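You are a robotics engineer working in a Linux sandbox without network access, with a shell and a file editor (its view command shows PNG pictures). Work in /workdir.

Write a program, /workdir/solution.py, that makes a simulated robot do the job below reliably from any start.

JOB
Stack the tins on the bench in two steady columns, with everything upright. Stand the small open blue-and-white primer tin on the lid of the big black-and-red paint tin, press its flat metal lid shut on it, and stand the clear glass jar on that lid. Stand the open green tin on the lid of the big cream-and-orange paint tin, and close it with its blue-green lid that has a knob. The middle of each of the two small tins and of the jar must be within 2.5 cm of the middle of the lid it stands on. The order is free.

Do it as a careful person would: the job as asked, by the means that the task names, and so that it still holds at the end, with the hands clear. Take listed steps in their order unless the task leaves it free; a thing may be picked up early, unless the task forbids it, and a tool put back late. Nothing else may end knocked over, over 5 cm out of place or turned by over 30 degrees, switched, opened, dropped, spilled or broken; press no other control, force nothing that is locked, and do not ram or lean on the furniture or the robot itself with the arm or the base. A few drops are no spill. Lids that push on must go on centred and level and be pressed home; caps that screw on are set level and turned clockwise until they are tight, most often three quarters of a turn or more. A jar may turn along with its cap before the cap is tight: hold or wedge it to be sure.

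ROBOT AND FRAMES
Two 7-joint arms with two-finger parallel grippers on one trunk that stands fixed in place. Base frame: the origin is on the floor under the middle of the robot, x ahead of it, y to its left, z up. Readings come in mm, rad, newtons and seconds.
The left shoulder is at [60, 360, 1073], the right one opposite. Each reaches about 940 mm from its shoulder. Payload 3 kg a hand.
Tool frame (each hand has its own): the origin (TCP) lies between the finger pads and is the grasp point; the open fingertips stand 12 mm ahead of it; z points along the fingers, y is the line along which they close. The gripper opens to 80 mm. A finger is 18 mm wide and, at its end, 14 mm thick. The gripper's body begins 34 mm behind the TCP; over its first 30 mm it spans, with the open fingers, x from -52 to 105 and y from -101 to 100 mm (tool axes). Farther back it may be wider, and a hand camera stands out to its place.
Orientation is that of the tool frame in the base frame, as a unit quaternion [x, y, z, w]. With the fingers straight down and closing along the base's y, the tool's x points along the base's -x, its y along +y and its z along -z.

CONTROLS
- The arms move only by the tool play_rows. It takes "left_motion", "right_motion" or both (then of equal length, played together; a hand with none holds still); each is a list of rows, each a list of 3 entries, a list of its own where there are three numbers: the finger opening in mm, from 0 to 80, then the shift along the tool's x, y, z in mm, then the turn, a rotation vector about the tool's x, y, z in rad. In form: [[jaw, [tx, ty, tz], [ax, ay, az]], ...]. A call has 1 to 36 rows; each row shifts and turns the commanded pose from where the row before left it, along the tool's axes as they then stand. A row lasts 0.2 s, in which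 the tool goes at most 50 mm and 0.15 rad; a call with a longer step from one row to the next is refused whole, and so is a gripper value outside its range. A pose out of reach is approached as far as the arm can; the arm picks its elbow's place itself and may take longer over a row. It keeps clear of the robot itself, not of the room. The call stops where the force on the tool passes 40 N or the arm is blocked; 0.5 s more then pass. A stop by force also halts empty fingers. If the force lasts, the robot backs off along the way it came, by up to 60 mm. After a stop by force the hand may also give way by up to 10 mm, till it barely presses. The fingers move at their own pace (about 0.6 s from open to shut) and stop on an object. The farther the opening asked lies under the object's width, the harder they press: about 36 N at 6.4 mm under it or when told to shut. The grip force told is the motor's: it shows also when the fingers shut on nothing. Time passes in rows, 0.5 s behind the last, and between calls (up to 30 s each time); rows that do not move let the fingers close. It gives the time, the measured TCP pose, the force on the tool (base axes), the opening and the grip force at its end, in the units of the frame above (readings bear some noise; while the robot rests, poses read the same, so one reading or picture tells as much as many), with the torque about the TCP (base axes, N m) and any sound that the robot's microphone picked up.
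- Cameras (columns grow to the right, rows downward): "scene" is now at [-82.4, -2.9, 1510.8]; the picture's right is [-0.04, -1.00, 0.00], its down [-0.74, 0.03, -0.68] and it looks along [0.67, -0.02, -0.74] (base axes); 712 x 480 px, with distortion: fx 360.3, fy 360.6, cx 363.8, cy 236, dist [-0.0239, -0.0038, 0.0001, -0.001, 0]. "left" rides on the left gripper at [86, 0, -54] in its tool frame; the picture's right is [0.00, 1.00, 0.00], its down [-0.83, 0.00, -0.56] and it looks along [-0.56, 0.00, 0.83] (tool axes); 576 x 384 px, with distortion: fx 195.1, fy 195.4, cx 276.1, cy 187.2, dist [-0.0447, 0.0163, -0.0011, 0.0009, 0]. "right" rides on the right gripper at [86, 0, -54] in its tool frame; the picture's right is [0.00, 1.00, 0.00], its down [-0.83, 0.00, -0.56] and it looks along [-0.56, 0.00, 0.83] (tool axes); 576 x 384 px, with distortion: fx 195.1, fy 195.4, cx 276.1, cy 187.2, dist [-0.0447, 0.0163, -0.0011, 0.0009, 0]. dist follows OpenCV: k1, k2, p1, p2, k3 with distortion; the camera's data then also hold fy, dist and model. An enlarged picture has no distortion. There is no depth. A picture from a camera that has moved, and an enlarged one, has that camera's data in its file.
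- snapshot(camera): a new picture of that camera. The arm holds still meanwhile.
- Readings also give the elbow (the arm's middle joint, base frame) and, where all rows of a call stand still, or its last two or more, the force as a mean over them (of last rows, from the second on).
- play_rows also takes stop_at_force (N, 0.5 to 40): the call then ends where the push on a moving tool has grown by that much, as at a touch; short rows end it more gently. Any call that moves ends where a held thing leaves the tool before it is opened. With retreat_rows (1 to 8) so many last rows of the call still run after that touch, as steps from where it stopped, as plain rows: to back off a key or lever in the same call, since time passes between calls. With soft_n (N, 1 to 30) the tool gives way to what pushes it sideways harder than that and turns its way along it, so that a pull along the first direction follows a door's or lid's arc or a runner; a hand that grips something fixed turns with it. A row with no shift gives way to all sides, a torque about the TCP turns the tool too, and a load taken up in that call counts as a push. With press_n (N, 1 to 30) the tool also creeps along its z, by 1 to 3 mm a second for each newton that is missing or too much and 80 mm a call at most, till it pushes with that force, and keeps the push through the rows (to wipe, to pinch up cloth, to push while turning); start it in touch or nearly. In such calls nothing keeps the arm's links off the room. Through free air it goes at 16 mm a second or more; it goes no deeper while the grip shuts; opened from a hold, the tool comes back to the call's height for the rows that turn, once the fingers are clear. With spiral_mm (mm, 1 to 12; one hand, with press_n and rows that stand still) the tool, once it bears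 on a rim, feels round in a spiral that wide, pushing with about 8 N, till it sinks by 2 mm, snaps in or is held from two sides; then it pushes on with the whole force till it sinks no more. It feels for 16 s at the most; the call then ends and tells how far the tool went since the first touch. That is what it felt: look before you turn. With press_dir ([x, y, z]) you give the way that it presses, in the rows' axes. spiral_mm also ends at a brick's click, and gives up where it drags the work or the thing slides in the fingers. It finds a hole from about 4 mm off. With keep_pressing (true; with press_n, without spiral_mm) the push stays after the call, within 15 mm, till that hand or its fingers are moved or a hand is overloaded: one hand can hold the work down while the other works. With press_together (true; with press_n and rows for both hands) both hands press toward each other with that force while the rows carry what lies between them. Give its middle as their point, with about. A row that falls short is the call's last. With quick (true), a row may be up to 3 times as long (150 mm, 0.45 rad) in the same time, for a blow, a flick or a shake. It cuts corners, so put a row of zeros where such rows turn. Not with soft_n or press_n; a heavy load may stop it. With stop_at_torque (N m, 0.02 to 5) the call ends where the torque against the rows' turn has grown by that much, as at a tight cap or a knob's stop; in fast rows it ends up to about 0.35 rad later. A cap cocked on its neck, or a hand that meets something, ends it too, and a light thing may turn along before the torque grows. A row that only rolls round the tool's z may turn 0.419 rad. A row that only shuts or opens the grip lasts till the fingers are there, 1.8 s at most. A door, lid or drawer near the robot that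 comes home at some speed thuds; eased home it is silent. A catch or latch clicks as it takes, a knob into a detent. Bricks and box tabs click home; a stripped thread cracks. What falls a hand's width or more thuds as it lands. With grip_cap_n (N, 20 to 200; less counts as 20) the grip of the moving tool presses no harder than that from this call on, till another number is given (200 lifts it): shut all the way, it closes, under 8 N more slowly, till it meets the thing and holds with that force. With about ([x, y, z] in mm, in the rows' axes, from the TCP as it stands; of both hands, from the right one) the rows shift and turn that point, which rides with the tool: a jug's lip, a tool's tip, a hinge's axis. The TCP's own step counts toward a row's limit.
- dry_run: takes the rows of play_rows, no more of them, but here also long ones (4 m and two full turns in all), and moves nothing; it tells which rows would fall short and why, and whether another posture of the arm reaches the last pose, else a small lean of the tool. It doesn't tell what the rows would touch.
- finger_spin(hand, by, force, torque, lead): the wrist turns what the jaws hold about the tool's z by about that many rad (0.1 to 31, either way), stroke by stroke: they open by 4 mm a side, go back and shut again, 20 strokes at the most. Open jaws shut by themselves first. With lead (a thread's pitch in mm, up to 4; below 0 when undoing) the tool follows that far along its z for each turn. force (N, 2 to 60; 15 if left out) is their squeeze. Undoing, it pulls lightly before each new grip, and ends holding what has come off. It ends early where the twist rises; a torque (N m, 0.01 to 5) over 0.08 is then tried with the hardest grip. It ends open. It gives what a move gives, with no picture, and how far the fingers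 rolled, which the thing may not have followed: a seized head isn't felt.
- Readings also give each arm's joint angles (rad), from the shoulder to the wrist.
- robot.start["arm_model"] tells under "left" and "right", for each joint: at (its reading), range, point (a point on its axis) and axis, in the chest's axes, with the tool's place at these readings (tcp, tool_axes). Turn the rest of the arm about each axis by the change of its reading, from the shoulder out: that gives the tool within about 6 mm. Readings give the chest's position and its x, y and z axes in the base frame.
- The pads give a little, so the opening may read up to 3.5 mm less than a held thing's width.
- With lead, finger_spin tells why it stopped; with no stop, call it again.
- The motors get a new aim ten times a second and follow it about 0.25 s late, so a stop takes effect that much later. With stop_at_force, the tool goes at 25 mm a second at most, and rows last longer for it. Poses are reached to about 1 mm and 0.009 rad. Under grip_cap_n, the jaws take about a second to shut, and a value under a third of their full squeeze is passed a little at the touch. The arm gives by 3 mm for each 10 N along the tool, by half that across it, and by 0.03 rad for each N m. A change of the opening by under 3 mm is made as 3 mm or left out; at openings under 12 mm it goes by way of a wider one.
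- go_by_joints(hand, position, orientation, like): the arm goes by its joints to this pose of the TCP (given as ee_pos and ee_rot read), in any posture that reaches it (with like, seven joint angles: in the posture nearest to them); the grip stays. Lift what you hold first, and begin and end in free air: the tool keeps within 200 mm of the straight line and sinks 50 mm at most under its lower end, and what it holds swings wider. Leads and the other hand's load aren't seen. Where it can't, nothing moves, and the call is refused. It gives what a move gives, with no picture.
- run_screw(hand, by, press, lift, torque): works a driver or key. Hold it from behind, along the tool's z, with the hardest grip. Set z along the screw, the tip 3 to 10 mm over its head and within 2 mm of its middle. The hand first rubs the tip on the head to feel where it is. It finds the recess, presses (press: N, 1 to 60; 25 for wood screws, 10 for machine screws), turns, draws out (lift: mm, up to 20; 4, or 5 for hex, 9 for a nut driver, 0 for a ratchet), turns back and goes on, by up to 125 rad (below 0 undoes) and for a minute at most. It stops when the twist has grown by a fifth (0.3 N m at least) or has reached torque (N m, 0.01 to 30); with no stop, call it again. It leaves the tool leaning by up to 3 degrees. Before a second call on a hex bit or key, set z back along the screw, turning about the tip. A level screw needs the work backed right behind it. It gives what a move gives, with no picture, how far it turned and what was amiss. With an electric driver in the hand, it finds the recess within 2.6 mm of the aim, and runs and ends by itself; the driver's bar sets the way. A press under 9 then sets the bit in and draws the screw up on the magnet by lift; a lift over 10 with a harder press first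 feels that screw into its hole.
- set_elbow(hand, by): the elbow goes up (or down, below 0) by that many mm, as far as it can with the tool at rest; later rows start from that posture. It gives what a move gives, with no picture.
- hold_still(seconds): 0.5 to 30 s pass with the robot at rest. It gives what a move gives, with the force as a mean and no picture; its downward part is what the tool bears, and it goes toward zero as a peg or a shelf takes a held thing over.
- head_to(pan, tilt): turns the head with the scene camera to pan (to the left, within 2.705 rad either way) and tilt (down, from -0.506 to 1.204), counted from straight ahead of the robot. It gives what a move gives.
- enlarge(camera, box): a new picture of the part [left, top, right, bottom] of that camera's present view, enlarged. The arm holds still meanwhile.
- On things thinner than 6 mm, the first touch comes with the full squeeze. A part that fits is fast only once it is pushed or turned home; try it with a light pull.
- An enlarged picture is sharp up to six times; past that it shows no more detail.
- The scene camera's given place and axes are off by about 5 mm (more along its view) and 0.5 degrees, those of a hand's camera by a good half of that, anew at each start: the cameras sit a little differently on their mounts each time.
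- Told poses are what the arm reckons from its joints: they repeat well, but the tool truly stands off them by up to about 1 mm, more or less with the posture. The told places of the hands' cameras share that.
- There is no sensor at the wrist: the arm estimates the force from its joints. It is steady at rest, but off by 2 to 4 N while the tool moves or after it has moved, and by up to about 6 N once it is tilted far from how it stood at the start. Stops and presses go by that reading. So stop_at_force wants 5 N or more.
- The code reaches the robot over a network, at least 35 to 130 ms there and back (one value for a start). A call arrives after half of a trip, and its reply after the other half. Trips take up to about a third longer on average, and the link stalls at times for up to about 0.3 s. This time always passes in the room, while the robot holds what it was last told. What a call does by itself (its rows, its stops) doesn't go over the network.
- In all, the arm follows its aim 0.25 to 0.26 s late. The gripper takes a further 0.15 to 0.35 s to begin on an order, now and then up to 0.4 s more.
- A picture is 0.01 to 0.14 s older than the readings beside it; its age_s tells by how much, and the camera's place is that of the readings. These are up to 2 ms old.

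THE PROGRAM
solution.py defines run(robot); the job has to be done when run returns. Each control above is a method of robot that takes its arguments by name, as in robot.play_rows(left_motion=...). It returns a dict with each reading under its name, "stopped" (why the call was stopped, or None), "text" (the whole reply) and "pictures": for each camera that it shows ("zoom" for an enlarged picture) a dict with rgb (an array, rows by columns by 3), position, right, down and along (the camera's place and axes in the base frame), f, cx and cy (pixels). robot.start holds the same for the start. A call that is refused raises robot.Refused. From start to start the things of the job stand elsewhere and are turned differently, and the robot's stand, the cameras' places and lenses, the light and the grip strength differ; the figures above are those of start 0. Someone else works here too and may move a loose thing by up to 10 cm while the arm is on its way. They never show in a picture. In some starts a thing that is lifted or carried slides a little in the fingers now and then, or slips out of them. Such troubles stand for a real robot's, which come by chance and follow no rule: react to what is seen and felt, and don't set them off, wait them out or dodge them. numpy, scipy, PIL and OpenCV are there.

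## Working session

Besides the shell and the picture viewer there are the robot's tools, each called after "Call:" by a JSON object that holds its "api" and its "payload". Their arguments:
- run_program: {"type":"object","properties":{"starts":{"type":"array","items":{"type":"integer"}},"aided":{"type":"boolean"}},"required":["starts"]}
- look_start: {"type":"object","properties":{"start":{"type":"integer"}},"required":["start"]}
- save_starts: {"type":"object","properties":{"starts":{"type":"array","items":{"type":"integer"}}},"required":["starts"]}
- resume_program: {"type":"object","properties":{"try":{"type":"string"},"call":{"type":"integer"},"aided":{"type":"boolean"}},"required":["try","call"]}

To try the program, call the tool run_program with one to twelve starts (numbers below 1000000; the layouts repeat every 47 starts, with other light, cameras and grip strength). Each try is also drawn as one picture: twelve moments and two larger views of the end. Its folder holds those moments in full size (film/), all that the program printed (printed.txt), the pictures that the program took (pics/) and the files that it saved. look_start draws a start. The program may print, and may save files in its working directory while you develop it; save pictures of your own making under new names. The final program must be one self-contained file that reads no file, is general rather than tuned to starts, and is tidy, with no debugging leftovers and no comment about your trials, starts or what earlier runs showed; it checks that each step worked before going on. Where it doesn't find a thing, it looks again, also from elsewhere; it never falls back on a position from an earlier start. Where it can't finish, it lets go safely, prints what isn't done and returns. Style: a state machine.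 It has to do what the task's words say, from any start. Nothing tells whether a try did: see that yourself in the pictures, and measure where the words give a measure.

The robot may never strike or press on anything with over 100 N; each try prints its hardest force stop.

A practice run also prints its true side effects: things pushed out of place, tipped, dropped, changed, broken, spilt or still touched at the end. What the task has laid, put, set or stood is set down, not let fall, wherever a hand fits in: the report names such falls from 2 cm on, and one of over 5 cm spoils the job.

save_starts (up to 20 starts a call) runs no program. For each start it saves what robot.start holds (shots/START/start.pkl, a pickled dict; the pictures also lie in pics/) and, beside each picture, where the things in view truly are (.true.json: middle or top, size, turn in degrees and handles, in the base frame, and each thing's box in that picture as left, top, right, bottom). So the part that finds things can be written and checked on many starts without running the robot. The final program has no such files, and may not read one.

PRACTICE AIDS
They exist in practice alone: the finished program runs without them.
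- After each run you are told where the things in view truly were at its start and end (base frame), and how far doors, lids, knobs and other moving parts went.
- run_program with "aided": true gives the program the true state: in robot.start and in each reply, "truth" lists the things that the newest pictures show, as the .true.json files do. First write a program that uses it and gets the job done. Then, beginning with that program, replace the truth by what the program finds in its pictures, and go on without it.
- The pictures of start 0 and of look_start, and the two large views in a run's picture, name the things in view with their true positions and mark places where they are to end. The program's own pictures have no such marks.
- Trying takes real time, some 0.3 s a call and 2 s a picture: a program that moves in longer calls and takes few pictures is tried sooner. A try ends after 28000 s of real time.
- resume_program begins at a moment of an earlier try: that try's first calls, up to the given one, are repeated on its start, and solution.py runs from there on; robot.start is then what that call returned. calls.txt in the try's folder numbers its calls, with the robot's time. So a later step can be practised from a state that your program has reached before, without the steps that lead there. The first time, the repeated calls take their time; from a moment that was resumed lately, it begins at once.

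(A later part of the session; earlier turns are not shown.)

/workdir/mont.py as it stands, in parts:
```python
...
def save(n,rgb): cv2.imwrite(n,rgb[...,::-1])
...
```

```bash
cd /workdir && python3 -c "
from PIL import Image
fs=['063_zoom','067_right','068_zoom','071_right','073_zoom','082_scene']
ims=[Image.open(f'runs/046_start265/pics/{f}.png').convert('RGB').resize((576,384)) for f in fs]
o=Image.new('RGB',(576*3,768))
for i,m in enumerate(ims): o.paste(m,((i%3)*576,(i//3)*384))
o.save('/tmp/m265.png')
"; for f in 063_zoom 067_right 071_right 073_zoom; do cat runs/046_start265/pics/$f.json; echo; done; sed -n 480,760p src/d_job.py
```

```text
{"position": [501.2, -444.2, 1070.1], "right": [0.1971, 0.9804, -0.0037], "down": [0.7033, -0.1387, 0.6973], "along": [0.6831, -0.14, -0.7168], "f": 338.3, "cx": 282.9, "cy": 319.5, "age_s": 0.047}
{"position": [180.0, -609.2, 1021.5], "right": [0.0772, 0.9971, -0.0014], "down": [0.8248, -0.063, 0.5619], "along": [0.5602, -0.0445, -0.8272], "f": 195.1, "cx": 276.1, "cy": 187.2, "fy": 195.4, "dist": [-0.0447, 0.0163, -0.0011, 0.0009, 0], "model": "radial", "age_s": 0.03}
{"position": [186.9, -601.2, 949.6], "right": [0.0856, 0.9964, -0.0004], "down": [0.825, -0.0706, 0.5607], "along": [0.5586, -0.0484, -0.828], "f": 195.1, "cx": 276.1, "cy": 187.2, "fy": 195.4, "dist": [-0.0447, 0.0163, -0.0011, 0.0009, 0], "model": "radial", "age_s": 0.04}
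{"position": [180.1, -607.0, 1021.2], "right": [0.0861, 0.9963, -0.0006], "down": [0.8248, -0.0708, 0.561], "along": [0.5589, -0.0487, -0.8278], "f": 330.3, "cx": 169.0, "cy": 253.1, "age_s": 0.05}
            lid = self.world.feet[name]
            if edge.inset(lid) < LID_INSET + 3 and apart(lid, goal) < 25:
                return
            self.drag(arm, (goal - lid) * min(1.0, 65 / apart(goal, lid)))
        raise Trouble("the flat lid doesn't slide to the bench's edge")

    def pinch(self, edge):
        """Take the flat lid by the part that juts over the edge; gives the arm and its side."""
        name, tried = "flat lid", None
        for arm, side, pose in by_cost(self.pinches(self.world.feet[name], edge))[:6]:
            before = pose.shifted(-30 * pose.rot[:, 2])
            if (arm, side) != tried:
                tried = arm, side
                for each in self.arms.values():
                    self.park(each)
                arm.is_level, arm.jaw = True, HOLDS[name].open
                posture = self.LEVEL_POSTURE * (self.MIRROR if side == arm.outward else 1)
                arm.swing_to(before.raised(130), posture)
            laid = self.laying_pose(arm, side, pose.to_tool(self.world.feet[name]), self.world.seat(name))
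            above = laid.raised(self.APPROACH + 25)
            if arm.reaches(before, pose, pose.no_lower_than(above.pos[2]), above, laid):
                arm.move(before.raised(130))
                arm.creep(before)
                arm.feel(pose, force=7)
                self.shut_on(arm, name)
                return arm, side
        raise Trouble("no arm can pinch the flat lid")

    def lay(self, edge):
        """Lay the flat lid on the primer tin, and push it flush with the tin's wall."""
        name, tin = "flat lid", "primer"
        arm, side = self.pinch(edge)
        arm.move(arm.pose.raised(25))
        self.set_down(arm, self.bring(arm, lambda top: self.laying_pose(arm, side, arm.load.foot, top)))
        self.let_go(arm, 24, self.world.seat(name)[2])
        arm.move(arm.pose.shifted(-50 * arm.pose.rot[:, 2]))

        rim, angle = self.world.top(tin), heading(self.world.top(tin) - self.world.feet[name])
        angle = heading(arm.pose.rot[:, 2]) + np.clip(angle - heading(arm.pose.rot[:, 2]), -15, 15)
        arm.jaw = 64.0
        touching = np.sqrt(SHAPES[tin].radius ** 2 - (arm.jaw / 2) ** 2) + 12
        flush = Pose(rim - touching * direction(angle), level(angle, direction(angle - 90)))
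        arm.move(flush.shifted(-60 * direction(angle)), flush.shifted(-30 * direction(angle)))
        arm.feel(flush.shifted(3 * direction(angle)), force=6, stride=2)
        self.world.feet[name] = rim
        arm.move(flush.shifted(-40 * direction(angle)), flush.shifted(-70 * direction(angle)).raised(130))
        self.park(arm)

    # After trouble

    def free_hand(self, arm):
        """Put back what the hand holds, open it and take it out of the way."""
        if arm.load:
            place = arm.load.taken_at
            height = place.to_base(arm.load.foot)[2]
            if np.linalg.norm(arm.pose.pos - place.pos) > 5:
                self.travel(arm, place.raised(self.APPROACH))
                arm.feel(place.raised(-5), force=6, stride=1.5)
            self.let_go(arm, arm.width + 25, height)
        elif arm.jaw == 0:
            arm.set_jaw(min(arm.width + 25, 80))
        if arm.is_level:
            arm.move(arm.pose.shifted(-30 * arm.pose.rot[:, 2]))
            arm.move(arm.pose.raised(130))
        self.park(arm)


def trunk_clearance(points, shoulder):
    """The least gap between the points and the robot's own deck and shoulder."""
    deck = np.max([points[:, 0] - 160, abs(points[:, 1]) - 500, points[:, 2] - 740], axis=0)
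    return min(deck.min(), np.linalg.norm(flat(points - shoulder), axis=1).min() - 110)


# --------------------------------------------------------------------------- the job

class State(Enum):
    SURVEY = auto()
    CALIBRATE = auto()
    STAND_PRIMER = auto()
    SLIDE_FLAT_LID = auto()
    LAY_FLAT_LID = auto()
    PRESS_FLAT_LID = auto()
    STAND_GREEN = auto()
    CAP_GREEN = auto()
    PRESS_KNOB_LID = auto()
    STAND_JAR = auto()
    RECOVER = auto()
    FINISH = auto()
    DONE = auto()


class Job:
    """The state machine: each state has a method of its name that gives the next state."""

    MOST_TRIES = 6
    MOST_RECOVERIES = 18
    CALIBRATION_VIEWS = ((0, 15, 70, 0), (-80, 0, 0, 0), (0, -10, 0, 40), (80, 0, 0, 0))
    SUBJECT = {State.STAND_PRIMER: "primer", State.SLIDE_FLAT_LID: "flat lid",
               State.LAY_FLAT_LID: "flat lid", State.PRESS_FLAT_LID: "flat lid",
               State.STAND_GREEN: "green", State.CAP_GREEN: "knob lid",
               State.PRESS_KNOB_LID: "knob lid", State.STAND_JAR: "jar"}

    def __init__(self, robot):
        self.worker = Worker(robot)
        self.world, self.eyes, self.arms = self.worker.world, self.worker.eyes, self.worker.arms
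        self.tries = Counter()
        self.handled = []
        self.edge = None

    def run(self):
        state = State.SURVEY
        while state is not State.DONE:
            self.tries[state] += 1
            try:
                if state in self.SUBJECT:
                    self.handled.append(self.SUBJECT[state])
                    self.worker.untwist()
                state = getattr(self, state.name.lower())()
            except Trouble as trouble:
                print(f"{state.name}: {trouble}")
                state = State.RECOVER if self.tries[State.RECOVER] < self.MOST_RECOVERIES else State.FINISH

    def next_step(self):
        """The first step that is still to be done and can be tried."""
        world = self.world
        due = {
            State.CALIBRATE: not self.tries[State.CALIBRATE],
            State.STAND_PRIMER: not world.is_seated("primer", CENTRED) and not world.is_up("flat lid"),
            State.SLIDE_FLAT_LID: world.is_seated("primer") and not world.is_up("flat lid"),
            State.PRESS_FLAT_LID: world.is_up("flat lid") and "flat lid" not in world.shut,
            State.STAND_GREEN: not world.is_seated("green", CENTRED) and not world.is_up("knob lid"),
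            State.CAP_GREEN: world.is_seated("green") and not world.is_up("knob lid"),
            State.PRESS_KNOB_LID: world.is_up("knob lid") and "knob lid" not in world.shut,
            State.STAND_JAR: "flat lid" in world.shut and not world.is_seated("jar", CENTRED),
        }
        for state, is_due in due.items():
            name = self.SUBJECT.get(state)
            at_hand = name is None or {name, SUPPORT[name]} <= set(world.feet)
            if is_due and at_hand and self.tries[state] < self.MOST_TRIES:
                return state
        return State.FINISH

    def missing(self):
        return [name for name in SHAPES if name not in self.world.feet]

    def search(self, camera, views, grid, names):
        """Look closely at the places of the grid where the views suggest the named things."""
        for name in names:
            places = [foot for foot in likely_places(views, name, grid) if self.world.can_stand(name, foot)]
            for place in places[:3]:
                if self.eyes.sight(camera, name, place, 35):
                    break

    def searches(self):
        """Search for the missing things in ever more ways, pausing after each."""
        ahead = np.array([550.0, 0.0, BENCH_HEIGHT])
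        is_start = self.tries[State.SURVEY] == 1
        views = [view for view, _ in self.eyes.latest.values()] if is_start else [self.eyes.whole("scene")]
        solid = [name for name in self.missing() if not SHAPES[name].glass]
        yield self.search("scene", views, square_grid(ahead, 1000, 2.5)[:, 180:-180], solid)

        middle = np.mean([flat(foot) for foot in self.world.feet.values()] or [flat(ahead)], axis=0)
        across = direction(heading(middle) + 90)
        spots = [middle + side * across + BENCH_HEIGHT * UP for side in (0, -280, 280, -560, 560)]
        for spot in spots[:3]:
            view = self.eyes.enlarged("scene", spot, 260, 110)
            yield self.search("scene", [view], square_grid(spot, 320, 1.1), self.missing())

        for name in {"primer", "green"}.intersection(self.missing(), self.handled):
            if "knob lid" in self.world.feet and not self.world.is_up("knob lid"):
                lid = self.world.feet["knob lid"]
                yield self.eyes.sight_propped("scene", name, lid)
                with suppress(OutOfReach):
                    yield self.eyes.sight_propped(self.worker.hover(lid + 190 * UP).side, name, lid)

        for name, support in SUPPORT.items():
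            if name in self.missing() and name in self.handled and support in self.world.feet:
                yield self.worker.look_on_column(name)

        for spot in spots:
            with suppress(OutOfReach):
                arm = self.worker.hover(spot - 60 * direction(heading(middle)) + 190 * UP)
                view = self.eyes.whole(arm.side)
                yield self.search(arm.side, [view], square_grid(spot, 320, 1.2), self.missing())

    def survey(self):
        """Find the things that have no known place, looking from elsewhere as long as one is missing."""
        for _ in self.searches():
            if set(self.missing()) <= {"timer"}:
                break
        self.eyes.sort_lookalikes()
        return self.next_step()

    def calibrate(self):
        """Let each hand's camera see one thing from several sides, then reconcile all cameras."""
        for arm in self.arms.values():
            near = [name for name in ("flat lid", "primer", "green", "knob lid")
                    if name in self.world.feet and 330 < apart(self.world.feet[name], arm.shoulder) < 720]
            if near:
                name = near[0]
                for turn, tilt, back, rise in self.CALIBRATION_VIEWS:
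                    top = self.world.top(name)
                    angle = arm.bearing(top) + turn
                    pose = Pose(top + 130 * UP - back * direction(angle), leaning(angle, tilt))
                    with suppress(OutOfReach):
                        self.worker.travel(arm, pose.no_lower_than(Worker.HOVER_HEIGHT).raised(rise))
                        self.eyes.glance(arm.side)
        self.eyes.calibrate()
        return self.next_step()

    def stand_primer(self):
        self.worker.stand("primer")
        return self.next_step()

    def slide_flat_lid(self):
        arm = self.worker.examine("flat lid")
        self.edge = self.edge or self.worker.look_for_edge(arm)
        self.worker.slide_to_edge(arm, self.edge)
        return State.LAY_FLAT_LID

    def lay_flat_lid(self):
        self.worker.lay(self.edge)
        return self.next_step()

    def press_flat_lid(self):
        self.worker.press_shut("flat lid")
        return self.next_step()

    def stand_green(self):
        self.worker.stand("green")
        return self.next_step()

    def cap_green(self):
        self.worker.cap()
        return self.next_step()

    def press_knob_lid(self):
        self.worker.press_shut("knob lid")
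        return self.next_step()

    def stand_jar(self):
        self.worker.stand("jar")
        return self.next_step()

    def recover(self):
        """Free the hands, then look anew for the thing that was handled last."""
        for arm in self.arms.values():
            self.worker.free_hand(arm)
        if self.handled:
            self.world.lose(self.handled[-1])
        return State.SURVEY

    def finish(self):
        """Take the hands clear and say what isn't done."""
        for arm in self.arms.values():
            try:
                self.worker.free_hand(arm)
            except Trouble as trouble:
                print(f"FINISH: {trouble}")
        for name, support in SUPPORT.items():
            if not self.world.is_seated(name):
                print(f"Not done: the {SHAPES[name].title} isn't in place on the {SHAPES[support].title}.")
            elif name.endswith("lid") and name not in self.world.shut:
                print(f"Not done: the {SHAPES[name].title} isn't pressed shut.")
        return State.DONE


def run(robot):
    Job(robot).run()
```

View /tmp/m265.png

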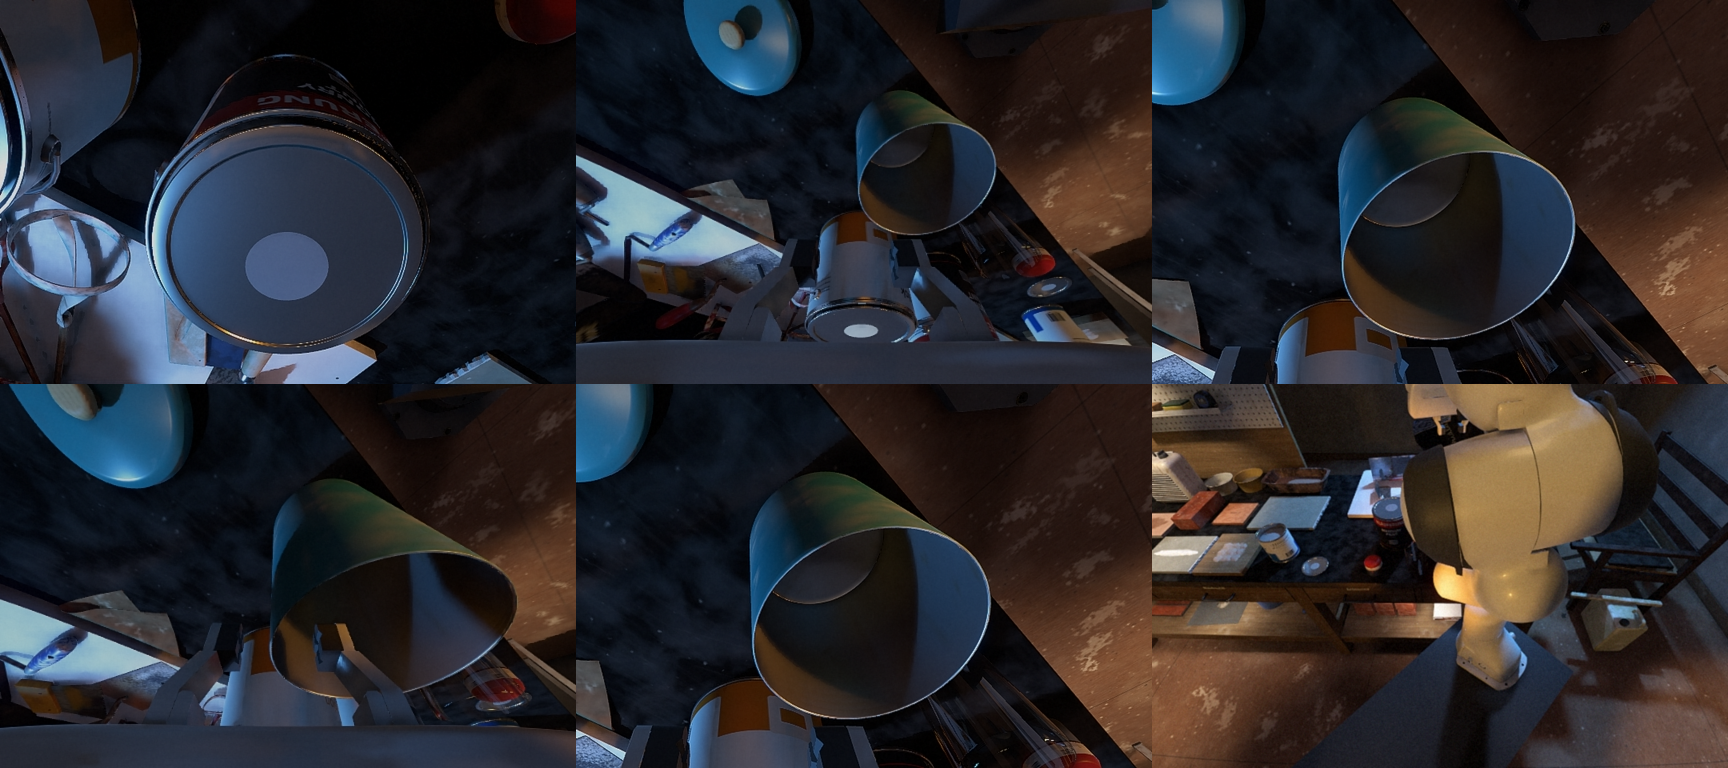

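```bash
cd /workdir && cat src/c_arm.py; cat build.sh; cat rs.py
```

```text
# ------------------------------------------------------------------------- the robot

class Link:
    """Calls the robot; keeps its latest readings and whether a lid last snapped shut or popped open."""

    def __init__(self, robot):
        self.robot = robot
        self.readings = dict(robot.start)
        self.lid_sound = None

    def call(self, control, **arguments):
        try:
            reply = getattr(self.robot, control)(**arguments)
        except self.robot.Refused as refusal:
            raise Trouble(f"{control} was refused: {refusal}") from refusal
        self.readings.update(reply)
        for line in reply["text"].splitlines():
            if line.startswith("heard"):
                self.lid_sound = [self.lid_sound, *re.findall("snap|pop", line)][-1]
        return reply


class Load(NamedTuple):
    name: str
    foot: np.ndarray     # in the tool's axes
    taken_at: Pose


class Arm:
    MOST_ROWS = 36

    def __init__(self, link, side):
        self.link, self.side = link, side
        self.outward = 1 if side == "left" else -1
        start = link.readings
        self.shoulder = np.add(start["arm_model"][side]["point"][0], start["chest position"])
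        self.home_posture = list(start[f"{side}_joint angles"])
        aside = 30 * self.outward
        self.rest = Pose(self.shoulder + 350 * direction(aside) + 180 * UP, leaning(aside, 0))
        self.jaw = 80.0
        self.is_level = False
        self.load = None

    @property
    def pose(self):
        readings = self.link.readings
        return Pose(np.array(readings[f"{self.side}_ee_pos"], float),
                    Rotation.from_quat(readings[f"{self.side}_ee_rot"]).as_matrix())

    @property
    def width(self):
        return self.link.readings[f"{self.side}_width"]

    @property
    def is_empty(self):
        return self.width < 1.0

    @property
    def is_twisted(self):
        """Has the upper arm wound itself up, so that the shoulder may come to its end?"""
        return abs(self.link.readings[f"{self.side}_joint angles"][2]) > 0.55

    def bearing(self, point):
        return heading(point - self.shoulder)

    def strain(self, pose):
        """A cost that grows as the wrist gets too far from the shoulder or too near to it."""
        reach = pose.to_tool(self.shoulder) + [0, 0, 207]
        stretch = np.hypot(np.hypot(reach[0], reach[1]) - 88, reach[2])
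        return (max(0.0, stretch - 640, 250 - stretch) / 14) ** 2

    def eased(self, pose):
        """The pose, shifted to an easy distance from the shoulder."""
        distance = apart(pose.pos, self.shoulder)
        return pose.shifted((np.clip(distance, 350, 600) - distance) * direction(self.bearing(pose.pos)))

    def rows(self, poses):
        """The rows that lead from the present pose through the given ones."""
        return [[self.jaw, here.to_tool(there.pos).tolist(), here.turn_to(there).tolist()]
                for here, there in pairwise([self.pose, *poses])]

    def reaches(self, *poses):
        reply = self.link.call("dry_run", **{f"{self.side}_motion": self.rows(poses)})
        return "fall short" not in reply["text"]

    def play(self, poses, **options):
        """Go through the poses, a row for each; gives the reason if the robot stopped early."""
        reply = self.link.call("play_rows", **{f"{self.side}_motion": self.rows(poses)}, **options)
        if self.load and (self.is_empty or "left the tool" in str(reply["stopped"])):
            title, self.load = SHAPES[self.load.name].title, None
            raise Trouble(f"the {title} left the fingers")
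        return reply["stopped"]

    def move(self, *goals):
        """Go straight from goal to goal through free air, starting and stopping gently."""
        stride, swing = (13.0, 0.06) if self.load else (28.0, 0.09)
        for goal in goals:
            start = self.pose
            length = max(np.linalg.norm(goal.pos - start.pos) / stride,
                         np.linalg.norm(start.turn_to(goal)) / swing)
            legs = int(length / (self.MOST_ROWS - 3)) + 1
            times = np.linspace(0, 1, int(length / legs) + 3)[1:]
            for stop in start.toward(goal, np.arange(1, legs + 1) / legs):
                stopped = self.play(self.pose.toward(stop, times * times * (3 - 2 * times)))
                if stopped:
                    raise Trouble(f"the {self.side} arm stopped: {stopped}")

    def feel(self, goal, force=9.0, stride=5.0):
        """Go slowly toward the goal; tells whether a touch ended the move."""
        start = self.pose
        count = max(np.linalg.norm(goal.pos - start.pos) / stride,
                    np.linalg.norm(start.turn_to(goal)) / 0.1)
        shares = np.linspace(0, 1, min(int(count) + 1, self.MOST_ROWS) + 1)[1:]
        return bool(self.play(start.toward(goal, shares), stop_at_force=force))

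    def creep(self, goal):
        """Go slowly to a goal where nothing should be in the way; a single stop may be a misreading."""
        for _ in range(2):
            if not self.feel(goal) or np.linalg.norm(self.pose.pos - goal.pos) < 4:
                return
        raise Trouble(f"the {self.side} hand met something")

    def press(self, force, poses, **options):
        """Push down with that force while going through the poses."""
        self.play(poses, press_n=force, press_dir=(-UP @ self.pose.rot).tolist(), **options)

    def set_jaw(self, width):
        self.jaw = float(width)
        self.play([self.pose] * 3)

    def swing_to(self, goal, posture):
        """Go by the joints, into the posture nearest to the given one."""
        reply = self.link.call("go_by_joints", hand=self.side, position=goal.pos.tolist(),
                               orientation=Rotation.from_matrix(goal.rot).as_quat().tolist(),
                               like=list(posture))
        if reply["stopped"]:
            raise Trouble(f"the {self.side} arm stopped: {reply['stopped']}")


class Sighting(NamedTuple):
    """A camera's line of sight to the middle of a thing's first ring."""
    name: str
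    camera: str
    told: tuple          # the camera's place and axes as the robot gave them
    ray: np.ndarray      # in the camera's axes
    height: float
    pitch: float


class Eyes:
    """Takes pictures and enters what they show in the world."""

    def __init__(self, link, arms, world):
        self.link, self.arms, self.world = link, arms, world
        pictures = link.readings["pictures"]
        self.offsets = {camera: np.zeros(6) for camera in pictures}
        self.latest = {}
        self.sightings = []
        self.labels = {}
        for camera, picture in pictures.items():
            self.keep(camera, picture)

    def carrier(self, camera):
        return self.arms[camera].pose if camera in self.arms else BASE

    def view(self, camera, picture):
        held = {arm.load.name: arm.pose.to_base(arm.load.foot) for arm in self.arms.values() if arm.load}
        return View(camera, picture, self.offsets[camera], {**self.world.feet, **held})

    def keep(self, camera, picture):
        view = self.view(camera, picture)
        self.latest[camera] = view, self.carrier(camera)
        return view

    def whole(self, camera):
        return self.keep(camera, self.link.call("snapshot", camera=camera)["pictures"][camera])

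    def enlarged(self, camera, foot, radius, height):
        """A view that is filled by an upright cylinder, with pixels of half a mm at the least."""
        rims = [arc(radius, z, np.linspace(0, 2 * np.pi, 24))[0] for z in (0, height)]
        view, then = self.latest[camera]
        points = then.to_base(self.carrier(camera).to_tool(foot + np.vstack(rims)))
        pixels = view.project(points)
        low, high = np.clip([pixels.min(0), pixels.max(0)], 0, view.size)
        size = view.size * max(((high - low) / view.size).max(), 0.2, 0.5 / view.pitch(points[24:].mean(0)))
        if size[0] > 0.9 * view.size[0]:
            return self.whole(camera)
        corner = np.clip((low + high - size) / 2, 0, view.size - size)
        box = [int(value) for value in (*corner, *(corner + size))]
        return self.view(camera, self.link.call("enlarge", camera=camera, box=box)["pictures"]["zoom"])

    def close_up(self, camera, name, near, span):
        return self.enlarged(camera, near, SHAPES[name].radius + span, SHAPES[name].height)

    def match(self, view, name, near, span, leeway=0.0):
        """Where the view shows the thing within the span, if it does."""
        shape = SHAPES[name]
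        for score, foot in view.find(name, near, span):
            if score > shape.least_score - leeway and self.world.can_stand(name, foot):
                ring = foot + shape.rings[0][1] * UP
                self.sightings.append(Sighting(name, view.camera, view.told, view.axes @ (ring - view.eye),
                                               ring[2], view.pitch(ring)))
                self.labels[name] = view.label(name, foot)
                return foot
        return None

    def sight(self, camera, name, near, span, leeway=0.0):
        """Look closely for the thing near a place; tells whether it is there."""
        foot = self.match(self.close_up(camera, name, near, span), name, near, span, leeway)
        if foot is not None:
            self.world.feet[name] = foot
        return foot is not None

    def sight_propped(self, camera, name, lid):
        """Look for a tin that leans with one side of its foot on the lid; it is placed under its rim."""
        wide = self.close_up(camera, name, lid, 170)
        for place in likely_places([wide], name, square_grid(lid, 220, 1.1))[:4]:
            view = self.close_up(camera, name, place, 35)
            found = find_propped([view], name, place)
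            if found:
                self.world.feet[name], self.world.propped[name] = found[1], view
                return

    def confirms(self, view, name):
        """Does the view show the thing at its known place, if only in part?"""
        return view.fit(name, self.world.feet[name], 5, least_shown=0.2)[0] > SHAPES[name].least_score - 0.1

    def glance(self, camera):
        """Follow up the things on the bench that are in the camera's view."""
        view = self.whole(camera)
        for name, old in list(self.world.feet.items()):
            top = self.world.top(name)
            steep = view.eye[2] - top[2] > 0.35 * apart(view.eye, top)
            if steep and not self.world.is_up(name) and view.shows(top[None], name)[0]:
                foot = self.match(view, name, old, 30)
                if foot is None and not SHAPES[name].glass:
                    foot = self.match(view, name, old, 125)
                if foot is not None and apart(foot, old) > 8:
                    self.world.feet[name] = foot
        return view

    def sort_lookalikes(self):
        """Tell the tins of like shape apart by their colours, and swap those that are mixed up."""
        feet, labels = self.world.feet, self.labels
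        for one, other, trait in LOOKALIKES:
            on_bench = all(name in feet and not self.world.is_up(name) for name in (one, other))
            if on_bench and trait(labels[one]) < trait(labels[other]):
                feet[one], feet[other] = feet[other], feet[one]
                labels[one], labels[other] = labels[other], labels[one]
                self.sightings = [seen for seen in self.sightings if seen.name not in (one, other)]
                for name in (one, other):
                    self.sight("scene", name, feet[name], 40)

    def calibrate(self):
        """Work out how the cameras sit on their mounts, such that all sightings agree."""
        cameras, names = list(self.offsets), sorted({seen.name for seen in self.sightings})

        def unpack(values):
            offsets, places = np.split(values, [6 * len(cameras)])
            return (dict(zip(cameras, offsets.reshape(-1, 6) * spreads)),
                    dict(zip(names, places.reshape(-1, 2))))

        def misfit(values):
            offsets, places = unpack(values)
            errors = [values[:6 * len(cameras)]]
            for seen in self.sightings:
                eye, axes = remount(*seen.told, offsets[seen.camera])
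                ray = seen.ray @ axes
                doubt = 0.3 + (0.4 * seen.pitch + 0.2) * (ray @ ray) / ray[2] ** 2
                error = ((eye + ray * (seen.height - eye[2]) / ray[2])[:2] - places[seen.name]) / doubt
                errors.append(error / (1 + error @ error / 4) ** 0.35)
            return np.concatenate(errors)

        spreads = np.outer([1 if camera in self.arms else 2 for camera in cameras], [2.5] * 3 + [0.004] * 3)
        guess = np.concatenate([np.zeros(spreads.size), *(self.world.feet[name][:2] for name in names)])
        self.offsets, places = unpack(least_squares(misfit, guess, max_nfev=30).x)
        for name, place in places.items():
            self.world.feet[name] = np.append(place, self.world.feet[name][2])


#!/bin/bash
cd /workdir; cat src/a_*.py src/b_*.py src/c_*.py src/d_*.py > prog.py
if [ "$1" = final ]; then cp prog.py solution.py; else cat prog.py dev.py $1 > solution.py; fi
python -c "import solution"
# one-line summaries of dev runs
import sys,glob,re,pickle,numpy as np
for run in sorted(glob.glob('runs/%s_*'%sys.argv[1]),key=lambda r:int(r.split('start')[1])):
    L=open(run+'/log.txt').read().split('\n')
    tr=[l[8:] for l in L if l.startswith('TROUBLE')]+['CRASH '+L[-3] for l in L if l.startswith('Traceback')]
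    t=[l for l in L if l.startswith('STATE')][-1].split()
    print(run[5:],*t[3:],'snaps',sum('heard: snap' in l or ', snap' in l for l in L),'spiral' if any('spiral' in l for l in L) else '',set(re.findall(r'heard: (\w+)','\n'.join(L)))-{'snap'} or '','grips',sum('GRIP' in l for l in L),'maxtilt',max([0]+[int(x) for x in re.findall(r'TRUE.* tilt (\d+)','\n'.join(L))]),'|',' ; '.join(tr)[:400])
```

```bash
cd /workdir && cat src/a_geom.py
```

```text
"""Stack the tins on the bench in two columns.

Lengths are in mm, forces in N and angles in degrees; places are in the base frame.
Every thing of the job is an upright round body, placed by the middle of its foot.
"""
import re
from collections import Counter
from contextlib import suppress
from copy import copy
from enum import Enum, auto
from functools import cached_property
from itertools import pairwise, product, takewhile
from typing import NamedTuple

import cv2
import numpy as np
from scipy import ndimage
from scipy.optimize import least_squares
from scipy.spatial.transform import Rotation

UP = np.array([0.0, 0.0, 1.0])
BENCH_HEIGHT = 762.0


class Trouble(Exception):
    """A step did not go as it should."""


class OutOfReach(Trouble):
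    """An arm can't go where it was sent, and has not moved."""


# ---------------------------------------------------------------------------- things

class Shape(NamedTuple):
    title: str
    radius: float
    height: float
    wall: float          # height of the straight side
    rings: tuple         # (radius, height) of the circles that show from above
    glass: bool = False

    @property
    def least_score(self):
        """A picture has to fit the outline better than this to show the thing."""
        return 0.38 if self.glass else 0.5


class Hold(NamedTuple):
    """Finger gaps: on the way to a thing, and the least and the most that tell of a good hold."""
    open: float
    least: float
    most: float


BIG_LID_RINGS = ((63.0, 161.0), (23.0, 160.0), (70.0, 161.0), (74.5, 157.0))
SHAPES = {
    "black": Shape("black-and-red paint tin", 74, 161, 157, BIG_LID_RINGS),
    "cream": Shape("cream-and-orange paint tin", 74, 161, 157, BIG_LID_RINGS),
    "primer": Shape("primer tin", 53, 117, 117, ((53.5, 116.0), (45.8, 114.5))),
    "green": Shape("green tin", 53, 135, 135, ((52.7, 135.0),)),
    "flat lid": Shape("flat metal lid", 52.5, 3.5, 0, ((49.5, 3.5), (42.0, 3.0), (16.3, 2.0))),
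    "knob lid": Shape("lid with the knob", 56, 44, 16, ((55.5, 16.0), (11.0, 40.0))),
    "timer": Shape("timer", 31, 58, 53, ((31.0, 53.0),)),
    "jar": Shape("glass jar", 36.8, 110, 110, ((36.7, 109.5),), glass=True),
}
SUPPORT = {"primer": "black", "flat lid": "primer", "jar": "flat lid",
           "green": "cream", "knob lid": "green"}

HOLDS = {"primer": Hold(38.0, 1.5, 11.0), "green": Hold(38.0, 1.5, 11.0), "jar": Hold(38.0, 1.5, 11.0),
         "flat lid": Hold(30.0, 1.0, 6.0), "knob lid": Hold(50.0, 14.0, 25.0)}
WALL_RADIUS = {"primer": 50.0, "green": 51.0, "jar": 35.5}   # where the fingers meet
# For each tilt of the hand, how deep the TCP can go under a rim with the palm still above it.
WALL_GRIP_DEPTHS = {-15: 19.0, 0: 23.0, 10: 21.0, 17: 18.0, 24: 15.0, 30: 13.0}
MOST_SAG = 20.0            # a held thing may come to hang so much lower than it was taken
DOME_HEIGHT = 27.5         # of the knob lid without its knob
SKIRT_DEPTH = 14.0         # the knob lid reaches so far down over the green tin
LID_INSET = 23.0           # of the flat lid's middle from the bench's edge, for the pinch
PINCH_DEPTH = 14.5         # the fingertips reach so far over the flat lid
ALLOWED_OFFSET = 23.0      # the job allows 25 mm; the rest is left for measuring errors
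CENTRED = 13.0             # a thing farther off is stood anew, since its lid may shift it some more


# -------------------------------------------------------------------------- geometry

def direction(angle):
    return np.array([np.cos(np.radians(angle)), np.sin(np.radians(angle)), 0.0])


def heading(vector):
    return float(np.degrees(np.arctan2(vector[1], vector[0])))


def flat(vector):
    return vector * [1, 1, 0]


def apart(a, b):
    """The level distance between two places."""
    return float(np.linalg.norm(flat(a - b)))


def is_above_bench(foot):
    return foot[2] > BENCH_HEIGHT + 1


def leaning(angle, tilt):
    """Tool axes with the fingers down and their tips tilted toward the given heading."""
    turn = Rotation.from_euler("ZY", [angle, -tilt], degrees=True)
    return turn.as_matrix() @ np.diag([-1.0, 1.0, -1.0])


def level(angle, closing):
    """Tool axes with the fingers along the given heading, closing along the given line."""
    along = direction(angle)
    return np.column_stack([np.cross(closing, along), closing, along])


def arc(radius, height, angles):
    """Points of a level circle round the z axis, and its tangents there."""
    cos, sin = np.cos(angles), np.sin(angles)
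    return (np.column_stack([radius * cos, radius * sin, np.full_like(cos, height)]),
            np.column_stack([-sin, cos, np.zeros_like(cos)]))


def box_points(*spans):
    """Points that cover the surface of a box."""
    ticks = [np.linspace(low, high, 2 + int((high - low) / 22)) for low, high in spans]
    points = np.array(list(product(*ticks)))
    return points[(points[..., None] == np.array(spans)).any(axis=(1, 2))]


HAND_POINTS = np.vstack([
    box_points((-9, 9), (-36, 36), (-34, 12)),        # fingers
    box_points((-36, 36), (-101, 101), (-100, -34)),  # palm
    box_points((-52, 105), (-32, 32), (-100, -34)),   # camera and its bracket
    box_points((-50, 50), (-50, 50), (-260, -100)),   # wrist
])


class Pose(NamedTuple):
    pos: np.ndarray
    rot: np.ndarray

    def shifted(self, by):
        return Pose(self.pos + by, self.rot)

    def raised(self, by):
        return self.shifted(by * UP)

    def no_lower_than(self, height):
        return self.raised(max(0.0, height - self.pos[2]))

    def is_at(self, other):
        return np.allclose(self.pos, other.pos) and np.allclose(self.rot, other.rot)

    def turned(self, pivot, axis, angle):
        turn = Rotation.from_rotvec(np.radians(angle) * axis).as_matrix()
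        return Pose(pivot + turn @ (self.pos - pivot), turn @ self.rot)

    def turn_to(self, other):
        """The rotation vector, in this pose's axes, that leads to the other pose."""
        return Rotation.from_matrix(self.rot.T @ other.rot).as_rotvec()

    def toward(self, other, shares):
        turns = Rotation.from_rotvec(np.outer(shares, self.turn_to(other))).as_matrix()
        return [Pose(self.pos + share * (other.pos - self.pos), self.rot @ turn)
                for share, turn in zip(shares, turns)]

    def to_base(self, points):
        return self.pos + points @ self.rot.T

    def to_tool(self, points):
        return (points - self.pos) @ self.rot

    def carrying(self, pose):
        """The pose, which is given in this one's frame, in the base frame."""
        return Pose(self.to_base(pose.pos), self.rot @ pose.rot)


BASE = Pose(np.zeros(3), np.eye(3))


class Edge(NamedTuple):
    """The bench's front edge: a point on it and the heading across it, onto the bench."""
    point: np.ndarray
    angle: float

    def inset(self, points):
        return (points - self.point) @ direction(self.angle)


class World:
    """What is known of the things: where those stand that are in no hand, and which lids are shut."""

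    def __init__(self):
        self.feet = {}
        self.shut = set()
        self.propped = {}    # for a tin that leans on a lid, the view that showed it
        self.lost = {}       # places on the columns that are kept clear of until the thing is in hand

    def lose(self, name):
        if self.is_up(name):
            self.lost[name] = self.feet[name]
        self.feet.pop(name, None)
        self.propped.pop(name, None)

    def note_shut(self, lid):
        """A lid that is shut tells where its tin stands."""
        self.shut.add(lid)
        self.feet[SUPPORT[lid]] = np.append(self.feet[lid][:2], self.feet[SUPPORT[lid]][2])

    def differs_from(self, feet):
        return any(apart(foot, feet[name]) > 20 for name, foot in self.feet.items())

    def top(self, name):
        return self.feet[name] + SHAPES[name].height * UP

    def seat(self, name):
        """Where the thing's foot is to end."""
        return self.top(SUPPORT[name]) - (SKIRT_DEPTH if name == "knob lid" else 0.0) * UP

    def is_up(self, name):
        return name in self.feet and is_above_bench(self.feet[name])

    def is_seated(self, name, within=ALLOWED_OFFSET):
        return (self.is_up(name) and SUPPORT[name] in self.feet
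                and apart(self.feet[name], self.seat(name)) < within)

    def can_stand(self, name, foot):
        """Could the thing stand there: well on its support, or on the bench and clear of the others?"""
        if is_above_bench(foot) and SUPPORT[name] in self.feet:
            return apart(foot, self.seat(name)) < 0.6 * SHAPES[SUPPORT[name]].radius
        return all(other == name or self.is_up(other)
                   or apart(place, foot) > 0.8 * (SHAPES[name].radius + SHAPES[other].radius)
                   for other, place in self.feet.items())

    def clearance(self, points, skip=()):
        """The least gap between the points and the things."""
        gap = np.inf
        for name, foot in (*self.feet.items(), *self.lost.items()):
            if name not in skip:
                offset = points - foot
                beside = np.hypot(offset[:, 0], offset[:, 1]) - SHAPES[name].radius
                gap = min(gap, np.maximum(beside, offset[:, 2] - SHAPES[name].height).min())
        return gap
```

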